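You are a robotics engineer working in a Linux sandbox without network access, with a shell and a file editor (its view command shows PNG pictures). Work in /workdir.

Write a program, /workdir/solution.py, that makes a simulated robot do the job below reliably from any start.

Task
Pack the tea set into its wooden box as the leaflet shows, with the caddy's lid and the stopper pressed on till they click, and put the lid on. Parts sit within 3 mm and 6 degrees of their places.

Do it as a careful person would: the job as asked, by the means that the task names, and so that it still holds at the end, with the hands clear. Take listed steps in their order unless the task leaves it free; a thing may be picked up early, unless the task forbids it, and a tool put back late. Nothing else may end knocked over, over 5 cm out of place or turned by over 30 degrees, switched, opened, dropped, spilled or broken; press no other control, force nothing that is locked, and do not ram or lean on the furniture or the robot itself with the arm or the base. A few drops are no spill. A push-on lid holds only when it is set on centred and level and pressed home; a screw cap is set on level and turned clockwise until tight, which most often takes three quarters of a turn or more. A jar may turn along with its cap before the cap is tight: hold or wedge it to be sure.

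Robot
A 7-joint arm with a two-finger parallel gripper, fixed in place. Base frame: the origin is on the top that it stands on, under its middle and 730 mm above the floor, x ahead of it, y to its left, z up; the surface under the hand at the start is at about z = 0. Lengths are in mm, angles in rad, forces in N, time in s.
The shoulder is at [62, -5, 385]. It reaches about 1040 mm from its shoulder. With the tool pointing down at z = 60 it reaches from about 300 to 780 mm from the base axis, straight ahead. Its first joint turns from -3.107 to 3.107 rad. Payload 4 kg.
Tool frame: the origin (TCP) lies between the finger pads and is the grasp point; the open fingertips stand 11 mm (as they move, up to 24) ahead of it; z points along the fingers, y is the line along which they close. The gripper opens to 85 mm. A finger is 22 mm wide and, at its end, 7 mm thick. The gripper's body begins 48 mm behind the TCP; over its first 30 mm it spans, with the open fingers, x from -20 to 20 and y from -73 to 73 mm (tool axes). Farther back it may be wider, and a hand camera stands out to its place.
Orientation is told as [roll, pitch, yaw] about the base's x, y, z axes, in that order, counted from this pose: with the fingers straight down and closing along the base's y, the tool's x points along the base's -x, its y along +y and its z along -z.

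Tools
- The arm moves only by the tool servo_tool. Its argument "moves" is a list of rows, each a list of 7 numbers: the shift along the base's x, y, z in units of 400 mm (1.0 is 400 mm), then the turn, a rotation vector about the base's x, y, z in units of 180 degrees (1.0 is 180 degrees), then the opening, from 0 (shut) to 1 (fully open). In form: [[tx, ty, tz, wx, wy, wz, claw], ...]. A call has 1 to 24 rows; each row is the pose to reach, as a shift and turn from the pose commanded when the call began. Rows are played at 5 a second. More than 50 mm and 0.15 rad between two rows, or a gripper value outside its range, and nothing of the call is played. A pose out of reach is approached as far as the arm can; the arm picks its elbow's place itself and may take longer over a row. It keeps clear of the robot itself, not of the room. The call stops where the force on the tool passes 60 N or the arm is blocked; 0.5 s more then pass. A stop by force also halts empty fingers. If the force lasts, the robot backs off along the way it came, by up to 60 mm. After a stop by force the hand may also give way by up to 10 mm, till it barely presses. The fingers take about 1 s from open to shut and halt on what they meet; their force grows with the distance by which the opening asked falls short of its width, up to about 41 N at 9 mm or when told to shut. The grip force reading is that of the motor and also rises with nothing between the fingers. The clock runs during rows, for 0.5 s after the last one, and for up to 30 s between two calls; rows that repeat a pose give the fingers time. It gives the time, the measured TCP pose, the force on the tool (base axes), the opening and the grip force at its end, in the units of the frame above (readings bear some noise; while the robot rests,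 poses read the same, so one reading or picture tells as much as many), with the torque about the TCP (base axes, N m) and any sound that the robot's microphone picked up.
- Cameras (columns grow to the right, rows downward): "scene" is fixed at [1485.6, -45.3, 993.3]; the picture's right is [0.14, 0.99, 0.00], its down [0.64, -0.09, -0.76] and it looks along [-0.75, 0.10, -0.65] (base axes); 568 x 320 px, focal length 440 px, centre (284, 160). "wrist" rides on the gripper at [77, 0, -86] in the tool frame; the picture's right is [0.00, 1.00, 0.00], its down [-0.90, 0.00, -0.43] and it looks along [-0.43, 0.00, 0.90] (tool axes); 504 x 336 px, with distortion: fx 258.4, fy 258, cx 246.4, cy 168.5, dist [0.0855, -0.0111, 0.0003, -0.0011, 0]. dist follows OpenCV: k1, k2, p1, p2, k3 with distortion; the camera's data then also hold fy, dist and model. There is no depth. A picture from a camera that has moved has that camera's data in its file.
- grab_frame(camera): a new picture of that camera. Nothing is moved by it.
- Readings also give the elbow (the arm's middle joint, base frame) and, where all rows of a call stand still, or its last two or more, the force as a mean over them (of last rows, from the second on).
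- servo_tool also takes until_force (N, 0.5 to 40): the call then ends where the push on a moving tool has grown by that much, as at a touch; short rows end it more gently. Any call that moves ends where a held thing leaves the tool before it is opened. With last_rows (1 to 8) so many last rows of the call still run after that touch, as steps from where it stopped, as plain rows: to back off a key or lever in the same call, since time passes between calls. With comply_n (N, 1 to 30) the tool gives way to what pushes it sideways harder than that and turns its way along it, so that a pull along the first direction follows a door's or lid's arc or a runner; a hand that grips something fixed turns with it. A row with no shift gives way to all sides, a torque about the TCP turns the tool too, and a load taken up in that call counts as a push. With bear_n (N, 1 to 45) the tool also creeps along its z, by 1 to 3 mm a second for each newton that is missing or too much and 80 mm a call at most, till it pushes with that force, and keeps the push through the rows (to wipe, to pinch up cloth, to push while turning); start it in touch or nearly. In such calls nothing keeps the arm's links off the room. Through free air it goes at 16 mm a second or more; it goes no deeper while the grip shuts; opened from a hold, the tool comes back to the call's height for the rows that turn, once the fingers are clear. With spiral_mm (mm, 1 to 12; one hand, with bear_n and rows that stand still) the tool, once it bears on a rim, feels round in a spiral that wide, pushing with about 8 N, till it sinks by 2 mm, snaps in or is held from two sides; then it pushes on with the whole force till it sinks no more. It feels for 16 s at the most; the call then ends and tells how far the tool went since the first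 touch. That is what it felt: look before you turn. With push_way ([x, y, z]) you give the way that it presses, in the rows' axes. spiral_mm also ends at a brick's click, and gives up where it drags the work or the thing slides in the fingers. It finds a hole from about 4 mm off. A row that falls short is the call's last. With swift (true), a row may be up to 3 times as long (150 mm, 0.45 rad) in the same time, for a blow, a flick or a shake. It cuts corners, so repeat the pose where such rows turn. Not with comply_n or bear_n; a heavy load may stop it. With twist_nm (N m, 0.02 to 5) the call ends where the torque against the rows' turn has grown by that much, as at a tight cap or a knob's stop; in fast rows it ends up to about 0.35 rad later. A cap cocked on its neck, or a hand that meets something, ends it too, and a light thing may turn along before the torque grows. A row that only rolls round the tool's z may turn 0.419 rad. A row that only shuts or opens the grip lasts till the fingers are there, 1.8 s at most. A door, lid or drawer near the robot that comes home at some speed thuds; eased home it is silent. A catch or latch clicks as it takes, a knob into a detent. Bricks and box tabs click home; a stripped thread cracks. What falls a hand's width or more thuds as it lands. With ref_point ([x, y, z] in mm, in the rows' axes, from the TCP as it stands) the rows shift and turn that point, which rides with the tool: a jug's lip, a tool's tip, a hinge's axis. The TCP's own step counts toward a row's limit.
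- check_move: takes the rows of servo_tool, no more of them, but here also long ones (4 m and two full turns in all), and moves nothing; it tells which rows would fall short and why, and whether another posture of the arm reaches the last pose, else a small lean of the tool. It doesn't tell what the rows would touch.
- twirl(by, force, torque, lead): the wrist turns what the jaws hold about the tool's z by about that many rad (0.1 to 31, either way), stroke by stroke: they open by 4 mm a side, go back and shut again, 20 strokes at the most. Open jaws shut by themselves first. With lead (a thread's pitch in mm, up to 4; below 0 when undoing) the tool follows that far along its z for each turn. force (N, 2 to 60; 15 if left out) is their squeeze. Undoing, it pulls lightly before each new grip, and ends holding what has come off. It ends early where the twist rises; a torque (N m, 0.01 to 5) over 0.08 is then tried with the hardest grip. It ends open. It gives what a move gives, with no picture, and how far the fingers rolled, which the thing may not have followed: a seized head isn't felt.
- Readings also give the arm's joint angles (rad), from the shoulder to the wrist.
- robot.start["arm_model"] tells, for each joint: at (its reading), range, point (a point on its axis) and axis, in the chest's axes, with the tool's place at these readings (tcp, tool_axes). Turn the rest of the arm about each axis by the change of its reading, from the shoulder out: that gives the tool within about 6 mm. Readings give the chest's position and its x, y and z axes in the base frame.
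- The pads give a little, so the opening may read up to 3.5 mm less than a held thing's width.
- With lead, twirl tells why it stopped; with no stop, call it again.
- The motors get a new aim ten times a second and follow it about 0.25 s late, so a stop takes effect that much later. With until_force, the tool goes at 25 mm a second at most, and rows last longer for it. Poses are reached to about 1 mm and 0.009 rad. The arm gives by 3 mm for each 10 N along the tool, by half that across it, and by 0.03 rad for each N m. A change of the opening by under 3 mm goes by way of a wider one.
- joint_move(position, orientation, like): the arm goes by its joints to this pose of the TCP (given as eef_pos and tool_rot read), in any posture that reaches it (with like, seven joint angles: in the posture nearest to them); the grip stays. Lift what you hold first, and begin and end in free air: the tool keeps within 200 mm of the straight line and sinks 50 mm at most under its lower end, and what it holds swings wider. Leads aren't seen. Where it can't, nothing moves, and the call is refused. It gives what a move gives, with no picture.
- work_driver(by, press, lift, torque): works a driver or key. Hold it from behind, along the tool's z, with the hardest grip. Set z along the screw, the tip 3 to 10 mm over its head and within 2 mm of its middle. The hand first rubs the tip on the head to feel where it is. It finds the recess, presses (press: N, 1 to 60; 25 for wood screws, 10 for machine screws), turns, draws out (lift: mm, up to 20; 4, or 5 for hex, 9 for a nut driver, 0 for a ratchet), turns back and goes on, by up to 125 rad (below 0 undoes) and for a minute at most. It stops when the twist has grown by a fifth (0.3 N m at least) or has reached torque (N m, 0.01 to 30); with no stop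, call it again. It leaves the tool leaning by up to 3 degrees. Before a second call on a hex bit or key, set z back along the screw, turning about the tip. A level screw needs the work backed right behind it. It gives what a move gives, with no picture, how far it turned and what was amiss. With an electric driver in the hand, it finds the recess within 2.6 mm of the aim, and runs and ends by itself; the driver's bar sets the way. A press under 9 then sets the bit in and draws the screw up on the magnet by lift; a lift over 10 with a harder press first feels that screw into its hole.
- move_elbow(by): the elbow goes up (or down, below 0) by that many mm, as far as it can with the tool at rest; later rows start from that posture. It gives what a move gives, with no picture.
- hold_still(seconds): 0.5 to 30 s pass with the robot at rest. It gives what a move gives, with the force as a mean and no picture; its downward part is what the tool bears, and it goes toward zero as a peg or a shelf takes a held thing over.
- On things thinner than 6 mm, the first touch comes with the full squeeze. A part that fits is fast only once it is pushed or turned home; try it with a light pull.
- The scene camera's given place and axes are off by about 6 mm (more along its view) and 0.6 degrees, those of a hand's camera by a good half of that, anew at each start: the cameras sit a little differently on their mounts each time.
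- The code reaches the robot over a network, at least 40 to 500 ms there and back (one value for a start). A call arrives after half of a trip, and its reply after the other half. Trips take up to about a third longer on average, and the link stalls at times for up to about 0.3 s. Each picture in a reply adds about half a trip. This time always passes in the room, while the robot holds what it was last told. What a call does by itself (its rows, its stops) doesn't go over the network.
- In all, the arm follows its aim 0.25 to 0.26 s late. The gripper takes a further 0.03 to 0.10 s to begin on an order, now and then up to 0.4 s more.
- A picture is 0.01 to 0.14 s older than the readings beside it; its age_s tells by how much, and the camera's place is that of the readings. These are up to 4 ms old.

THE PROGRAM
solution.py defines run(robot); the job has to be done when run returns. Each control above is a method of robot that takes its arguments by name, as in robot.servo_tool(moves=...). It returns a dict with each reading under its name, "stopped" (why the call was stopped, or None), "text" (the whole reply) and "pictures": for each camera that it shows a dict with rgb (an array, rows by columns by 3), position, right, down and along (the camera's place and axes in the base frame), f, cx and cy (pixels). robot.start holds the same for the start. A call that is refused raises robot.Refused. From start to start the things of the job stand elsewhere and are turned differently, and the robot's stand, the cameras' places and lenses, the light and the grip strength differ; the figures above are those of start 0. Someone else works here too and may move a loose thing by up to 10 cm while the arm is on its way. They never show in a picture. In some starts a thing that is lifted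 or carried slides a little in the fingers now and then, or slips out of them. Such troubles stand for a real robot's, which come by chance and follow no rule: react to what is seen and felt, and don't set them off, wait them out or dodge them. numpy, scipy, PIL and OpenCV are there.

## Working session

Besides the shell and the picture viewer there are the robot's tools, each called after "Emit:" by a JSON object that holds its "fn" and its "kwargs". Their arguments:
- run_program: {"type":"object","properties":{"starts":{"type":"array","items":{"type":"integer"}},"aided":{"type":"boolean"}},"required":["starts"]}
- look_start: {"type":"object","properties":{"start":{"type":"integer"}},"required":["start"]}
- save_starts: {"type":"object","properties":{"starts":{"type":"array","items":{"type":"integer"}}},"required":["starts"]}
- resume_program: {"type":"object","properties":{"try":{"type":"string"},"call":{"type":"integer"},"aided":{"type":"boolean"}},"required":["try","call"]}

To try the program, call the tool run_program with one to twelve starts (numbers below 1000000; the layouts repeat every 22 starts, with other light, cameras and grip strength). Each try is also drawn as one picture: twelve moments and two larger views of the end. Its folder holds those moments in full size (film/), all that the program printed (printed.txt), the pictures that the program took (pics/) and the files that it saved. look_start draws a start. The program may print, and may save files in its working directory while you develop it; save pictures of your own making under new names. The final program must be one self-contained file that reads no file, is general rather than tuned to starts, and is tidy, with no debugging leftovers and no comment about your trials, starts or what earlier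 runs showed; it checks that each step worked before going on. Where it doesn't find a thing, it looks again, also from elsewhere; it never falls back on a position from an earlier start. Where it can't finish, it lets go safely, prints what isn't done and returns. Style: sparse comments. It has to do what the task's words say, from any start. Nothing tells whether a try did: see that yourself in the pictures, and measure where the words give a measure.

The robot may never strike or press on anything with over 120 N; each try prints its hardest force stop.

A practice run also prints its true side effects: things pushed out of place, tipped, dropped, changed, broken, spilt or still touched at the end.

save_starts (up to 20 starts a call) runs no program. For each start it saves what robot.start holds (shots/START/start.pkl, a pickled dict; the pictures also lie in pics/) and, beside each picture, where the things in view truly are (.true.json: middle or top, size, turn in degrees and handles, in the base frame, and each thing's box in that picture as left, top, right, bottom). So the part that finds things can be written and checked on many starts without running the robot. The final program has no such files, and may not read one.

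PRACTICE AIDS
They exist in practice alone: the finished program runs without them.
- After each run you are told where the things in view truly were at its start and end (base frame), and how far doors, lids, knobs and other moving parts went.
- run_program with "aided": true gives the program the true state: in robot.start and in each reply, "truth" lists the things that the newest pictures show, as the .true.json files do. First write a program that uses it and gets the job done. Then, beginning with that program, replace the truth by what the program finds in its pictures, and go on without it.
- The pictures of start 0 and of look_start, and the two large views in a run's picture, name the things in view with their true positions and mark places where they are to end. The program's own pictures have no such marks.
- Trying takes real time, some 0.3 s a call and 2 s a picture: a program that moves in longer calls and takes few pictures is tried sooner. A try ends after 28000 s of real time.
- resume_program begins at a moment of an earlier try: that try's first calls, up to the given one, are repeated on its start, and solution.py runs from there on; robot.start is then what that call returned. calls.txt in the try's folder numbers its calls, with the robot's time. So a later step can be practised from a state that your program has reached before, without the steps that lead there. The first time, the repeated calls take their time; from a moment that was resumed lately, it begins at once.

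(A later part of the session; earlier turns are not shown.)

```bash
cd /workdir && wc -l src/* && cat build.sh && cat src/a_base.py src/b_shapes.py
```

```text
  115 src/a_base.py
  188 src/b_shapes.py
  176 src/c_view.py
  190 src/e_arm.py
  176 src/f_plan.py
  154 src/g_pack.py
   29 src/z_dev.py
 1028 total
cd /workdir; cat src/[a-y]_*.py > solution.py; if [ "$1" = dev ]; then cat src/z_dev.py >> solution.py; fi; python3 -c "import ast;ast.parse(open('solution.py').read())"
"""Packs the travelling tea set into its box, step by step as its leaflet shows.

All things are found by fitting their known outlines to the hand camera's pictures.
Poses are 4 x 4 matrices in the base frame; a part's origin is the middle of its foot.
"""
import cv2
import numpy as np
from scipy.spatial.transform import Rotation

PI = np.pi
UP = np.array([0.0, 0.0, 1.0])
RED_TRAY_FLOOR = 4.0


class Trouble(Exception):
    """A step did not work out this time."""


# ---------------------------------------------------------------- geometry

def shift(x=0.0, y=0.0, z=0.0):
    pose = np.eye(4)
    pose[:3, 3] = x, y, z
    return pose


def turn(x=0.0, y=0.0, z=0.0):
    pose = np.eye(4)
    pose[:3, :3] = cv2.Rodrigues(np.array([x, y, z], float))[0]
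    return pose


def inverse(pose):
    return np.linalg.inv(pose)


def apply(pose, points):
    return points @ pose[:3, :3].T + pose[:3, 3]


def rotvec(matrix):
    return Rotation.from_matrix(matrix[:3, :3]).as_rotvec()


def norm(vectors):
    return np.linalg.norm(vectors, axis=-1)


def unit(vectors):
    return vectors / (norm(vectors)[..., None] + 1e-12)


def wrap(angle):
    return (angle + PI) % (2 * PI) - PI


def yaw_of(pose):
    return np.arctan2(-pose[0, 1], pose[1, 1])


def lean_of(pose):
    return np.arccos(np.clip(pose[2, 2], -1, 1))


def raised(pose, height):
    return shift(z=height) @ pose


def nudged(pose, step):
    """The pose shifted by step[:3] and turned about its own origin by step[3:]."""
    result = turn(*step[3:6]) @ pose
    result[:3, 3] = pose[:3, 3] + step[:3]
    return result


def step_between(start, end):
    return np.r_[end[:3, 3] - start[:3, 3], rotvec(end[:3, :3] @ start[:3, :3].T)]


def segment(a, b, spacing=12.0):
    """Points along an edge, each as position and direction."""
    a, b = np.array(a, float), np.array(b, float)
    count = max(2, int(norm(b - a) / spacing))
    along = (np.arange(count)[:, None] + 0.5) / count
    return np.c_[a + along * (b - a), np.tile(unit(b - a), (count, 1))]


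def circle(radius, z, x=0.0, y=0.0, count=32):
    angle = np.arange(count) * 2 * PI / count
    cos, sin, zero = np.cos(angle), np.sin(angle), np.zeros(count)
    return np.c_[x + radius * cos, y + radius * sin, z + zero, -sin, cos, zero]


def rectangle(a, b, z, spacing=12.0):
    corners = [(-a, -b, z), (a, -b, z), (a, b, z), (-a, b, z)]
    return np.vstack([segment(corners[i - 1], corners[i], spacing) for i in range(4)])


def faces(edges, eye):
    """Which points of an anticlockwise level outline have their outer side toward the eye."""
    return (eye[0] - edges[:, 0]) * edges[:, 4] - (eye[1] - edges[:, 1]) * edges[:, 3] > 0


def block_distance(points, low, high):
    low, high = np.array(low, float), np.array(high, float)
    beyond = np.abs(points - (low + high) / 2) - (high - low) / 2
    return norm(np.maximum(beyond, 0)) + np.minimum(beyond.max(-1), 0)


def block_points(low, high, spacing):
    axes = [np.linspace(a, b, max(2, int(np.ceil((b - a) / spacing)) + 1)) for a, b in zip(low, high)]
    points = np.stack(np.meshgrid(*axes), -1).reshape(-1, 3)
    return points[block_distance(points, low, high) > -1e-6]


# ---------------------------------------------------------------- the things

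class Round:
    """A turned part. Its outline is given as (radius, height) from the foot up."""
    spins = True

    def __init__(self, name, outline, rings=(), hollow=None):
        self.name = name
        self.outline = np.array(outline, float)
        self.rings = rings
        self.hollow = hollow
        self.radius, self.height = self.outline.max(0)
        closed = np.vstack([(0, 0), self.outline, (0, self.height)])
        self.run = unit(np.diff(closed, axis=0))
        self.normal = np.c_[self.run[:, 1], -self.run[:, 0]]
        self.circles = [circle(r, z, count=int(np.clip(1.5 * r, 20, 48))) for r, z in self.outline]
        heights = np.linspace(0, self.height, int(self.height / 8) + 2)
        self.points = np.vstack([circle(self.radius_at(z), z, count=16)[:, :3] for z in heights])

    def radius_at(self, z):
        return np.interp(z, self.outline[:, 1], self.outline[:, 0], left=0, right=0)

    def hides(self, points, eye):
        steps = np.arange(1.5, self.height + 2 * self.radius, 2.0)
        ray = points[:, None] + steps[None, :, None] * unit(eye - points)[:, None]
        return (norm(ray[..., :2]) < self.radius_at(ray[..., 2]) - 0.3).any(1)

    def edges(self, eye):
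        found = []
        for i, (ring, (radius, z)) in enumerate(zip(self.circles, self.outline)):
            sight = np.c_[ring[:, :2] @ eye[:2] / radius - radius, np.full(len(ring), eye[2] - z)]
            found.append(ring[(sight @ self.normal[i] > 0) != (sight @ self.normal[i + 1] > 0)])
        away, bearing = norm(eye[:2]) + 1e-6, np.arctan2(eye[1], eye[0])
        for i, (low, high) in enumerate(zip(self.outline, self.outline[1:]), 1):
            (out, up), (dr, dz) = self.normal[i], self.run[i]
            cos = (out * low[0] - up * (eye[2] - low[1])) / (out * away + 1e-9)
            if abs(cos) < 1:
                count = max(1, int(norm(high - low) * away / norm(eye) / 3))
                r, z = (low + (np.arange(count)[:, None] + 0.5) / count * (high - low)).T
                for angle in bearing + np.arccos(cos) * np.array([-1, 1]):
                    c, s = np.cos(angle), np.sin(angle)
                    found.append(np.c_[r * c, r * s, z, np.tile((dr * c, dr * s, dz), (count, 1))])
        found += [circle(r, z, count=int(np.clip(1.5 * r, 16, 48))) for r, z in self.rings]
        found = np.vstack(found)
        return found[~self.hides(found[:, :3], eye)]

    def distance(self, points):
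        r, z = norm(points[..., :2]), points[..., 2]
        level = np.clip(z, 0, self.height)
        side, end = r - self.radius_at(level), np.abs(z - level)
        if self.hollow is not None:
            inner = np.interp(level, *np.array(self.hollow).T[::-1], left=-50)
            side = np.maximum(side, inner - r)
        return np.where(end > 0, np.hypot(np.maximum(side, 0), end), side)


class Joinery:
    """A thing made of blocks, each given by two opposite corners."""
    spins = False
    blocks = ()

    def __init__(self):
        self.points = np.vstack([block_points(low, high, 20) for low, high in self.blocks])
        self.radius = norm(self.points[:, :2]).max()
        self.height = self.points[:, 2].max()

    def distance(self, points):
        return np.min([block_distance(points, low, high) for low, high in self.blocks], axis=0)


class Box(Joinery):
    """The name plate is on the -y side."""
    name = "box"
    RIM, LEDGE, LINING, FLOOR = 134.0, 99.5, 14.5, 8.5
    WELLS = {"bowl": (-51, 0, 22.8), "napkin tube": (21, 44, 15.9),
             "gourd": (74, 38, 20.3), "whisk tube": (74, -38, 21.9)}
    blocks = [((-120, -85, 0), (120, 85, LINING)),
              ((-120, -85, 0), (-112, 85, RIM)), ((112, -85, 0), (120, 85, RIM)),
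              ((-120, -85, 0), (120, -77, RIM)), ((-120, 77, 0), (120, 85, RIM)),
              ((-112, -77, 90), (-107, 77, LEDGE)), ((107, -77, 90), (112, 77, LEDGE))]

    def hides(self, points, eye):
        rise = (self.RIM - points[:, 2]) / (eye[2] - points[:, 2])
        crossing = points + rise[:, None] * (eye - points)
        inside = (np.abs(points[:, :2]) < (113, 78)).all(1) & (rise > 0)
        return inside & (np.abs(crossing[:, :2]) > (108, 74)).any(1)

    def edges(self, eye):
        found = [rectangle(119.8, 84.7, self.RIM), rectangle(112, 77, self.RIM)]
        for x, y, radius in self.WELLS.values():
            mouth, foot = (circle(radius, z, x, y, 20) for z in (self.LINING + 0.7, self.FLOOR + 0.5))
            found += [mouth[faces(mouth, eye)], foot[~faces(foot, eye)]]
        found = np.vstack(found)
        return found[~self.hides(found[:, :3], eye)]


class InnerTray(Joinery):
    """The ring for the incense case is on the -y side, the rests for the scoop on the +y side."""
    name = "inner tray"
    RING, RESTS, FLOOR, NOTCH = -39.0, 38.0, 3.0, 10.0
    blocks = [((-111, -76, 0), (111, 76, FLOOR)), ((-111, -6, 0), (111, 6, 25)),
              ((-111, -76, 0), (-107, 76, 25)), ((107, -76, 0), (111, 76, 25)),
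              ((-111, -76, 0), (111, -72, 25)), ((-111, 72, 0), (111, 76, 25)),
              ((-49, 27, 0), (-41, 49, 15)), ((41, 27, 0), (49, 49, 15))]

    def edges(self, eye):
        outer, inner = rectangle(110.6, 75.6, 25), rectangle(106.8, 71.8, 25)
        bar = np.vstack([segment((-100, -5.6, 24.7), (100, -5.6, 24.7)),
                         segment((100, 5.6, 24.7), (-100, 5.6, 24.7))])
        rings = [circle(radius, 5.3, y=self.RING, count=24) for radius in (20.9, 24.1)]
        return np.vstack([outer, inner, bar] + rings)


class BoxLid(Joinery):
    name = "box lid"
    PLUG, TOP = 5.0, 13.0
    blocks = [((-120, -85, PLUG), (120, 85, TOP)), ((-111, -76, 0), (111, 76, PLUG)),
              ((-12, -12, TOP), (12, 12, 33))]
    knob = Round("knob", [(13.8, 0), (13.8, 16), (11, 20)])

    def edges(self, eye):
        top, under = rectangle(119.3, 84.3, self.TOP), rectangle(119.3, 84.3, self.PLUG + 1.2)
        knob = self.knob.edges(eye - self.TOP * UP) + (0, 0, self.TOP, 0, 0, 0)
        return np.vstack([top[~faces(top, eye)], under[faces(under, eye)], knob])


class Scoop(Joinery):
    """The upturned tip is at +x."""
    name = "scoop"
    blocks = [((-81, -4, 0), (62, 4, 3)), ((62, -5, 0), (82, 5, 9))]

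    def edges(self, eye):
        found = [segment((-81, -4, 2), (-81, 4, 2), 2), segment((82, -5, 7.5), (82, 5, 7.5), 2)]
        found += [segment((x, -3.5, 3), (x, 3.5, 3), 2) for x in (-10.5, -7.5)]
        for side in (-1, 1):
            z = 0.5 if side * eye[1] > 4 else 2.7
            found += [segment((-80, 4 * side, z), (60, 4 * side, z), 6),
                      segment((63, 5 * side, z), (81, 5 * side, z + 5.5), 5)]
        return np.vstack(found)


class Leaflet(Joinery):
    """A card on a strut; it faces -y."""
    name = "leaflet"
    blocks = [((-212, -97 + 25 * i, 0), (212, 97, 44.5 * (i + 1))) for i in range(6)]

    def edges(self, eye):
        corners = [(-210, -96, 1), (210, -96, 1), (210, 55, 263), (-210, 55, 263)]
        return np.vstack([segment(corners[i - 1], corners[i], 20) for i in range(4)])


class RedTray(Joinery):
    def __init__(self, name, a, b):
        self.name, self.half = name, (a, b)
        self.blocks = [((-a, -b, 0), (a, b, RED_TRAY_FLOOR)),
                       ((-a, -b, 0), (7 - a, b, 14)), ((a - 7, -b, 0), (a, b, 14)),
                       ((-a, -b, 0), (a, 7 - b, 14)), ((-a, b - 7, 0), (a, b, 14))]
        super().__init__()

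    def edges(self, eye):
        top, foot = (rectangle(*self.half, z, 20) for z in (12, 2))
        return np.vstack([top[~faces(top, eye)], foot[faces(foot, eye)]])


class Stand(Joinery):
    """The robot's own plate, column and pole."""
    name = "stand"
    blocks = [((-115, -125, 62), (112, 232, 102)), ((-110, -110, 0), (110, 110, 62)),
              ((5, -55, 0), (115, 55, 440)), ((-105, 145, 0), (-35, 215, 900))]


BOX, TRAY, LID, SCOOP, LEAFLET, STAND = Box(), InnerTray(), BoxLid(), Scoop(), Leaflet(), Stand()
UTENSIL_TRAY, LID_TRAY = RedTray("utensil tray", 140, 170), RedTray("lid tray", 140, 190)
BOWL = Round("bowl", [(22, 0), (22, 6), (33, 10), (43, 20), (48, 32), (50, 46), (50.3, 62)],
             rings=[(47, 62)], hollow=[(20, 11), (32, 15), (40, 23), (45, 34), (46.5, 46), (47, 62)])
CADDY = Round("caddy", [(20, 0), (25, 10), (26, 20), (26, 31), (23.5, 31.5), (23.5, 40), (21, 42)],
              rings=[(20.5, 42)])
CADDY_LID = Round("caddy lid", [(26.5, 0), (26.5, 10), (24, 15), (14, 19), (4, 20)])
NAPKIN = Round("napkin tube", [(15, 0), (15, 45.6), (12, 45.7), (12, 50), (5, 52)],
               rings=[(15.05, 18), (15.05, 34)])
GOURD = Round("gourd", [(19.5, 0), (19.5, 7), (22.5, 16), (22, 24), (17, 33), (11, 39), (16, 48),
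                        (14, 54), (10.5, 58), (10.5, 63)], rings=[(6.2, 63)])
STOPPER = Round("stopper", [(5.5, 0), (5.5, 6.9), (9.5, 7), (9.5, 20), (6, 25)], rings=[(9.6, 12.5)])
TUBE = Round("whisk tube", [(21, 0), (21, 58)], rings=[(18, 58)], hollow=[(18, 3), (18, 58)])
WHISK = Round("whisk", [(14, 0), (16.5, 8), (16, 20), (9, 47), (9, 85)])
INCENSE = Round("incense case", [(20, 0), (20, 12.5), (17.3, 15), (8, 17)])
```

```bash
cd /workdir && cat src/c_view.py src/e_arm.py
```

```text
# ---------------------------------------------------------------- the hand

MOUNT = shift(76.8, 0, -86.5) @ turn(y=np.radians(-25.5)) @ turn(z=PI / 2)
FULL_OPENING = 85.0


def tip_ahead(width):
    """How far the fingertips stand ahead of the TCP; they swing on 57.5 mm links."""
    return np.sqrt(57.5 ** 2 - (width / 2 - 5.7) ** 2) - 33.0


def finger_parts(width):
    """One finger as convex pieces, each a cloud of points in the tool frame."""
    pad, tip = width / 2, tip_ahead(width)
    swing = np.arcsin(37 / 57.5) - np.arcsin((pad - 5.7) / 57.5) - 0.119
    knuckle = (30.6 + 31.7 * np.cos(swing), -83.5 + 31.7 * np.sin(swing))
    inner, outer = (pad + 7.5, tip - 44.5), (pad + 25.5, tip - 51)

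    def link(a, b, half_width, radius):
        rod = np.array([(0, *a), (0, *b)])
        rod = rod[0] + np.linspace(0, 1, 5)[:, None] * (rod[1] - rod[0])
        ring = circle(radius, 0, count=6)[:, [2, 0, 1]]
        return np.vstack([(rod[:, None] + ring + (x, 0, 0)).reshape(-1, 3) for x in (-half_width, half_width)])

    return [block_points((-11, pad, tip - 37.5), (11, pad + 7, tip), 7.5),
            link((pad + 7.5, tip - 21), inner, 7.5, 6), link((pad + 8, tip - 33), outer, 7.5, 6),
            link(outer, knuckle, 13.5, 6), link(inner, (13.2, -77.5), 19.5, 6)]


def hand_points(width):
    finger = np.vstack(finger_parts(width))
    body = [block_points((-20, -43, -95), (20, 43, -62), 20), block_points((35, -18, -118), (98, 18, -76), 20),
            block_points((30, -48, -175), (78, 48, -135), 25)]
    body += [circle(45, z, count=12)[:, :3] for z in (-110, -140, -170, -200)]
    body += [circle(55, z, count=10)[:, :3] for z in (-240, -280, -320, -360)]
    return np.vstack([finger, finger * (1, -1, 1)] + body)


# ---------------------------------------------------------------- pictures

class View:
    """A picture with its camera. `error` is how the camera sits off its given place."""

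    def __init__(self, picture, width=None, error=np.eye(4)):
        self.image = cv2.GaussianBlur(picture["rgb"].astype(np.float32), (0, 0), 0.6)
        self.size = np.array(self.image.shape[1::-1])
        self.focal = np.array([picture["f"], picture.get("fy", picture["f"])])
        self.centre = np.array([picture["cx"], picture["cy"]])
        self.dist = np.array(picture.get("dist", np.zeros(5)), float)
        self.given = shift(*picture["position"])
        axes = np.column_stack([picture["right"], picture["down"], picture["along"]])
        self.given[:3, :3] = Rotation.from_matrix(axes).as_matrix()
        self.tool = self.given @ inverse(MOUNT)
        self.width = width
        self.correct(error)

    def correct(self, error):
        self.pose = self.given @ error
        self.eye = self.pose[:3, 3]
        self.clear = np.zeros(self.image.shape[:2], np.uint8)
        self.clear[4:-4, 4:-4] = 1
        if self.width is not None:
            for piece in finger_parts(self.width):
                for side in (-1, 1):
                    self.cover(apply(self.tool, piece * (1, side, 1)))

    def cover(self, points):
        """Marks what a convex thing hides."""
        local = (points - self.eye) @ self.pose[:3, :3]
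        local[:, 2] = np.maximum(local[:, 2], 10)
        hull = cv2.convexHull(np.round(self.pixels(local)).astype(np.int32))
        cv2.fillConvexPoly(self.clear, hull, 0)
        cv2.polylines(self.clear, [hull], True, 0, 7)

    def pixels(self, local):
        depth = np.maximum(local[..., 2], 1e-3)
        x, y = np.clip(local[..., 0] / depth, -1.8, 1.8), np.clip(local[..., 1] / depth, -1.8, 1.8)
        k1, k2, p1, p2, k3 = self.dist
        r2 = x * x + y * y
        gain = 1 + r2 * (k1 + r2 * (k2 + r2 * k3))
        return self.centre + self.focal * np.stack([x * gain + 2 * p1 * x * y + p2 * (r2 + 2 * x * x),
                                                    y * gain + 2 * p2 * x * y + p1 * (r2 + 2 * y * y)], -1)

    def project(self, points):
        return self.pixels((points - self.eye) @ self.pose[:3, :3])

    def sample(self, pixels, image=None, how=cv2.INTER_LINEAR):
        image = self.image if image is None else image
        return cv2.remap(image, pixels.astype(np.float32), None, how)

    def shows(self, pixels):
        column, row = np.moveaxis(np.clip(np.round(pixels), 0, self.size - 1).astype(int), -1, 0)
        return self.clear[row, column] > 0

    def outline(self, shape, pose):
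        """The shape's edge points in view, with their pixels and the edges' normals there."""
        edges = shape.edges(apply(inverse(pose), self.eye))
        points = apply(pose, edges[:, :3])
        pixels = self.project(points)
        along = unit(self.project(points + 0.2 * edges[:, 3:] @ pose[:3, :3].T) - pixels)
        seen = self.shows(pixels)
        return points[seen], pixels[seen], along[seen, ::-1] * (1, -1)

    def nearest_edges(self, pixels, normals, reach):
        """For each pixel, how far along its normal the picture's edge lies, and how strong it is."""
        steps = np.arange(-reach - 1, reach + 1.01, 0.5)
        line = pixels[:, None] + steps[None, :, None] * normals[:, None]
        sideways = (normals[:, ::-1] * (1, -1))[:, None]
        colour = sum(np.sqrt(self.sample(line + k * sideways) + 10) for k in (-1, 0, 1)) / 3
        slope, steps = norm(colour[:, 2:] - colour[:, :-2]), steps[1:-1]
        peak = (slope[:, 1:-1] >= slope[:, :-2]) & (slope[:, 1:-1] > slope[:, 2:])
        rows = np.arange(len(pixels))
        best = np.argmax(peak * slope[:, 1:-1] * np.exp(-0.7 * (steps[1:-1] / reach) ** 2), 1) + 1
        before, top, after = slope[rows, best - 1], slope[rows, best], slope[rows, best + 1]
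        between = 0.25 * (before - after) / np.minimum(before - 2 * top + after, -1e-6)
        return steps[best] + np.clip(between, -0.5, 0.5), top * peak[rows, best - 1]


def edge_evidence(view, shape, pose, reach):
    """Offsets of the picture's edges from the shape's, their weights, and how motion changes them."""
    points, pixels, normals = view.outline(shape, pose)
    if not len(points):
        return points, np.zeros(0), np.zeros(0), np.zeros((0, 3))
    offsets, strength = view.nearest_edges(pixels, normals, reach)
    gradient = np.stack([((view.project(points + 0.1 * axis) - pixels) * normals).sum(1) * 10
                         for axis in np.eye(3)], 1)
    return points, offsets, np.clip((strength - 0.1) / 0.5, 0, 1), gradient


def robust_solve(jacobian, offsets, weights, scale, slack, moved):
    """Least squares that discounts outliers and keeps moved + step within about slack."""
    step = np.zeros(len(slack))
    for _ in range(5):
        w = weights / (1 + ((offsets - jacobian @ step) / scale) ** 2) / 1.5
        step = np.linalg.solve((jacobian.T * w) @ jacobian + np.diag(slack ** -2.0),
                               (jacobian.T * w) @ offsets - moved / slack ** 2)
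    return step


def fit(views, shape, pose, slack, axes=np.eye(4), reaches=(5, 3.5, 2.5, 1.5, 1.5)):
    """Refines a pose. Slack is its uncertainty along and about the given axes.

    Also gives the share of the outline that the pictures bear out.
    """
    slack, moved = np.array(slack, float), np.zeros(6)
    basis = np.kron(np.eye(2), axes[:3, :3])
    for reach in reaches:
        evidence = [edge_evidence(view, shape, pose, reach) for view in views]
        points, offsets, weights, gradient = (np.concatenate(column) for column in zip(*evidence))
        if len(points) < 8:
            return pose, 0.0
        jacobian = np.c_[gradient, np.cross(points - pose[:3, 3], gradient)] @ basis
        step = robust_solve(jacobian, offsets, weights, 0.3 * reach, slack, moved)
        pose, moved = nudged(pose, basis @ step), moved + step
    return pose, float(np.mean(np.sqrt(weights) * (np.abs(offsets - jacobian @ step) < 1)))


def calibrate(views, box):
    """Finds the box's pose together with the error of the camera's mount."""
    slack = np.array([20, 20, 0.2, 1e-4, 1e-4, 0.2, 4, 4, 4, 0.01, 0.01, 0.01])
    error, moved = inverse(views[0].given) @ views[0].pose, np.zeros(12)
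    for reach in (9, 7, 5, 3.5, 2.5, 1.5, 1.5, 1.5):
        rows = []
        for view in views:
            points, offsets, weights, gradient = edge_evidence(view, BOX, box, reach)
            axes = view.pose[:3, :3]
            rows.append(np.c_[offsets, weights, gradient, np.cross(points - box[:3, 3], gradient),
                              -gradient @ axes, -np.cross(points - view.eye, gradient) @ axes])
        rows = np.vstack(rows)
        step = robust_solve(rows[:, 2:], rows[:, 0], rows[:, 1], 0.3 * reach, slack, moved)
        box, error, moved = nudged(box, step), error @ nudged(np.eye(4), step[6:]), moved + step
        for view in views:
            view.correct(error)
    return box, error, float(np.mean((rows[:, 1] > 0) & (np.abs(rows[:, 0]) < 1)))


# ---------------------------------------------------------------- the arm

SHOULDER = np.array([61.0, 0.0, 385.0])
UPPER_ARM, FOREARM, WRIST_TO_TCP = 420.8, 314.3, 309.5
NEAREST, FARTHEST = 247.0, 731.0
WRIST_LIMITS = np.array([3.05, 2.04, 3.05])
FINGERS_DOWN = np.diag([-1.0, 1.0, -1.0])


def hand(heading, tilt):
    """The hand points down, tilted toward the heading; its camera is on that side."""
    return turn(z=heading) @ turn(y=-tilt) @ turn(x=PI)


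def heading_of(pose):
    return wrap(yaw_of(pose) + PI)


def wrist_of(pose):
    return pose[:3, 3] - WRIST_TO_TCP * pose[:3, 2]


def bearing_of(point):
    return np.arctan2(point[1] - SHOULDER[1], point[0] - SHOULDER[0])


def reach_margin(pose):
    arm = wrist_of(pose) - SHOULDER
    return min(norm(arm * (1, 1, arm[2] > 0)) - NEAREST, FARTHEST - norm(arm))


def within_reach(pose, margin=6.0):
    """The pose, drawn in or pushed out at its height as far as the arm needs."""
    arm = wrist_of(pose) - SHOULDER
    low, high = (np.sqrt(max(d ** 2 - arm[2] ** 2, 200.0 ** 2)) for d in (NEAREST + margin, FARTHEST - margin))
    out = norm(arm[:2])
    return shift(*(arm[:2] / out * (np.clip(out, low, high) - out))) @ pose


def postures(pose):
    """The two sets of joint angles that reach the pose with the elbow on top, the roomier first."""
    arm = wrist_of(pose) - SHOULDER
    span = np.clip(norm(arm), NEAREST, FARTHEST)
    elbow = np.arccos((span ** 2 - UPPER_ARM ** 2 - FOREARM ** 2) / (2 * UPPER_ARM * FOREARM))
    shoulder = np.arctan2(norm(arm[:2]), arm[2]) - np.arcsin(FOREARM * np.sin(elbow) / span)
    base = np.arctan2(arm[1], arm[0])
    rest = (turn(z=base) @ turn(y=shoulder + elbow)).T[:3, :3] @ pose[:3, :3] @ turn(z=PI)[:3, :3]
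    roll, bend = np.arctan2(-rest[1, 2], rest[0, 2]), np.arccos(np.clip(rest[2, 2], -1, 1))
    spin = np.arctan2(-rest[2, 1], -rest[2, 0])
    both = [np.array([base, shoulder, 0, elbow, wrap(roll + k * PI), bend * (1 - 2 * k), wrap(spin + k * PI)])
            for k in (0, 1)]
    return sorted(both, key=lambda joints: -wrist_room(joints))


def wrist_room(joints):
    return np.min(WRIST_LIMITS - np.abs(joints[4:]))


def straight(start, end, spacing=20.0):
    step = step_between(start, end)
    count = int(max(1, np.ceil(norm(step[:3]) / spacing), np.ceil(norm(step[3:]) / 0.1)))
    return [nudged(start, step * (i + 1) / count) for i in range(count)]


def swing(start, end, spin):
    """A path on which the wrist circles the base while the heading changes by spin."""
    a, b = wrist_of(start), wrist_of(end)
    out = norm((a - SHOULDER)[:2]), norm((b - SHOULDER)[:2])
    bend = rotvec((turn(z=-spin) @ end)[:3, :3] @ start[:3, :3].T)
    length = abs(bearing_of(b) - bearing_of(a)) * max(out) + abs(out[1] - out[0]) + abs(b[2] - a[2])
    count = int(max(length / 25, (abs(spin) + norm(bend)) / 0.1)) + 1
    path = []
    for share in np.arange(1, count + 1) / count:
        pose = turn(z=spin * share) @ turn(*bend * share) @ start
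        bearing = bearing_of(a) + share * (bearing_of(b) - bearing_of(a))
        radial = (out[0] + share * (out[1] - out[0])) * np.array([np.cos(bearing), np.sin(bearing)])
        pose[:2, 3] = SHOULDER[:2] + radial + WRIST_TO_TCP * pose[:2, 2]
        pose[2, 3] = start[2, 3] + share * (end[2, 3] - start[2, 3])
        path.append(pose)
    return path


def paced(start, path, stride, slowest):
    """The path cut into rows of about stride mm, with a gentle start and end."""
    poses = [start] + list(path)
    steps = [step_between(a, b) for a, b in zip(poses, poses[1:])]
    marks = np.r_[0, np.cumsum([max(norm(s[:3]), 330 * norm(s[3:]), 1e-6) for s in steps])]
    rows, at = [], 0.0
    while at < marks[-1]:
        at = min(marks[-1], at + min(stride, slowest + at, slowest + 0.4 * (marks[-1] - at)))
        i = min(np.searchsorted(marks, at), len(steps)) - 1
        rows.append(nudged(poses[i], steps[i] * (at - marks[i]) / (marks[i + 1] - marks[i])))
    return rows


class Arm:
    def __init__(self, robot):
        self.robot = robot
        self.reading = robot.start
        self.bias = np.zeros(6)
        self.camera_error = np.eye(4)
        self.opening = FULL_OPENING
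        self.clicked = False
        self.aim = self.pose

    @property
    def pose(self):
        pose = shift(*self.reading["eef_pos"])
        pose[:3, :3] = Rotation.from_euler("xyz", self.reading["tool_rot"]).as_matrix() @ FINGERS_DOWN
        return nudged(pose, self.bias)

    @property
    def width(self):
        return float(np.clip(self.reading["gripper_width"], 0, FULL_OPENING))

    @property
    def force(self):
        return np.array(self.reading.get("mean force", self.reading["contact_force"]), float)

    def rows(self, poses):
        rows, last = [], np.zeros(3)
        for pose in poses:
            step = step_between(self.aim, pose)
            spin = min((step[3:], step[3:] - 2 * PI * unit(step[3:])), key=lambda s: norm(s - last))
            rows.append([*map(float, step[:3] / 400), *map(float, spin / PI), self.opening / FULL_OPENING])
            last = spin
        return rows

    def play(self, poses, **options):
        """Plays the rows; tells whether they ran to their end."""
        for first in range(0, len(poses), 21):
            part = poses[first:first + 21]
            self.reading = self.robot.servo_tool(moves=self.rows(part), **options)
            self.clicked |= "click" in self.reading["text"].lower()
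            self.aim = part[-1]
            off = step_between(self.aim, self.pose)
            if self.reading["stopped"] or norm(off[:3]) > 14 or norm(off[3:]) > 0.05:
                self.aim = self.pose
                return False
        return True

    def follow(self, path, stride=42.0, slowest=8.0):
        if not self.play(paced(self.aim, path, stride, slowest)):
            raise Trouble(f"a move was cut short ({self.reading['stopped'] or 'out of reach'})")

    def feel(self, goal, force, stride=5.0):
        """Goes straight toward the goal; tells whether it touched something on the way."""
        return not self.play(straight(self.aim, goal, stride), until_force=force)

    def settle(self, goal, tolerance=0.5, angle=0.01, tries=5):
        """Corrects the aim until the measured pose is at the goal."""
        for _ in range(tries):
            off = step_between(self.pose, goal)
            if norm(off[:2]) < tolerance and abs(off[2]) < 1.2 and norm(off[3:]) < angle:
                break
            self.follow([nudged(self.aim, 0.8 * off)])
        self.aim = self.pose

    def set_opening(self, opening):
        self.opening = float(np.clip(opening, 0, FULL_OPENING))
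        self.play([self.aim] * 3)

    def can_follow(self, path):
        picks = np.unique(np.linspace(0, len(path) - 1, 24).round().astype(int))
        try:
            return "fall short" not in self.robot.check_move(moves=self.rows([path[i] for i in picks]))["text"]
        except self.robot.Refused:
            return False

    def move_by_joints(self, goal):
        angles = Rotation.from_matrix(goal[:3, :3] @ FINGERS_DOWN).as_euler("xyz")
        for joints in postures(goal):
            try:
                self.reading = self.robot.joint_move(position=goal[:3, 3].tolist(), orientation=angles.tolist(),
                                                     like=joints.tolist())
            except self.robot.Refused:
                continue
            self.aim = self.pose
            return not self.reading["stopped"]
        return False

    def look(self):
        """A picture from the hand; its camera's place also sharpens the pose readings."""
        view = View(self.robot.grab_frame(camera="wrist")["pictures"]["wrist"], self.width, self.camera_error)
        before = self.pose
        self.bias = self.bias + step_between(before, view.tool)
        self.aim = nudged(self.aim, step_between(before, self.pose))
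        return view
```

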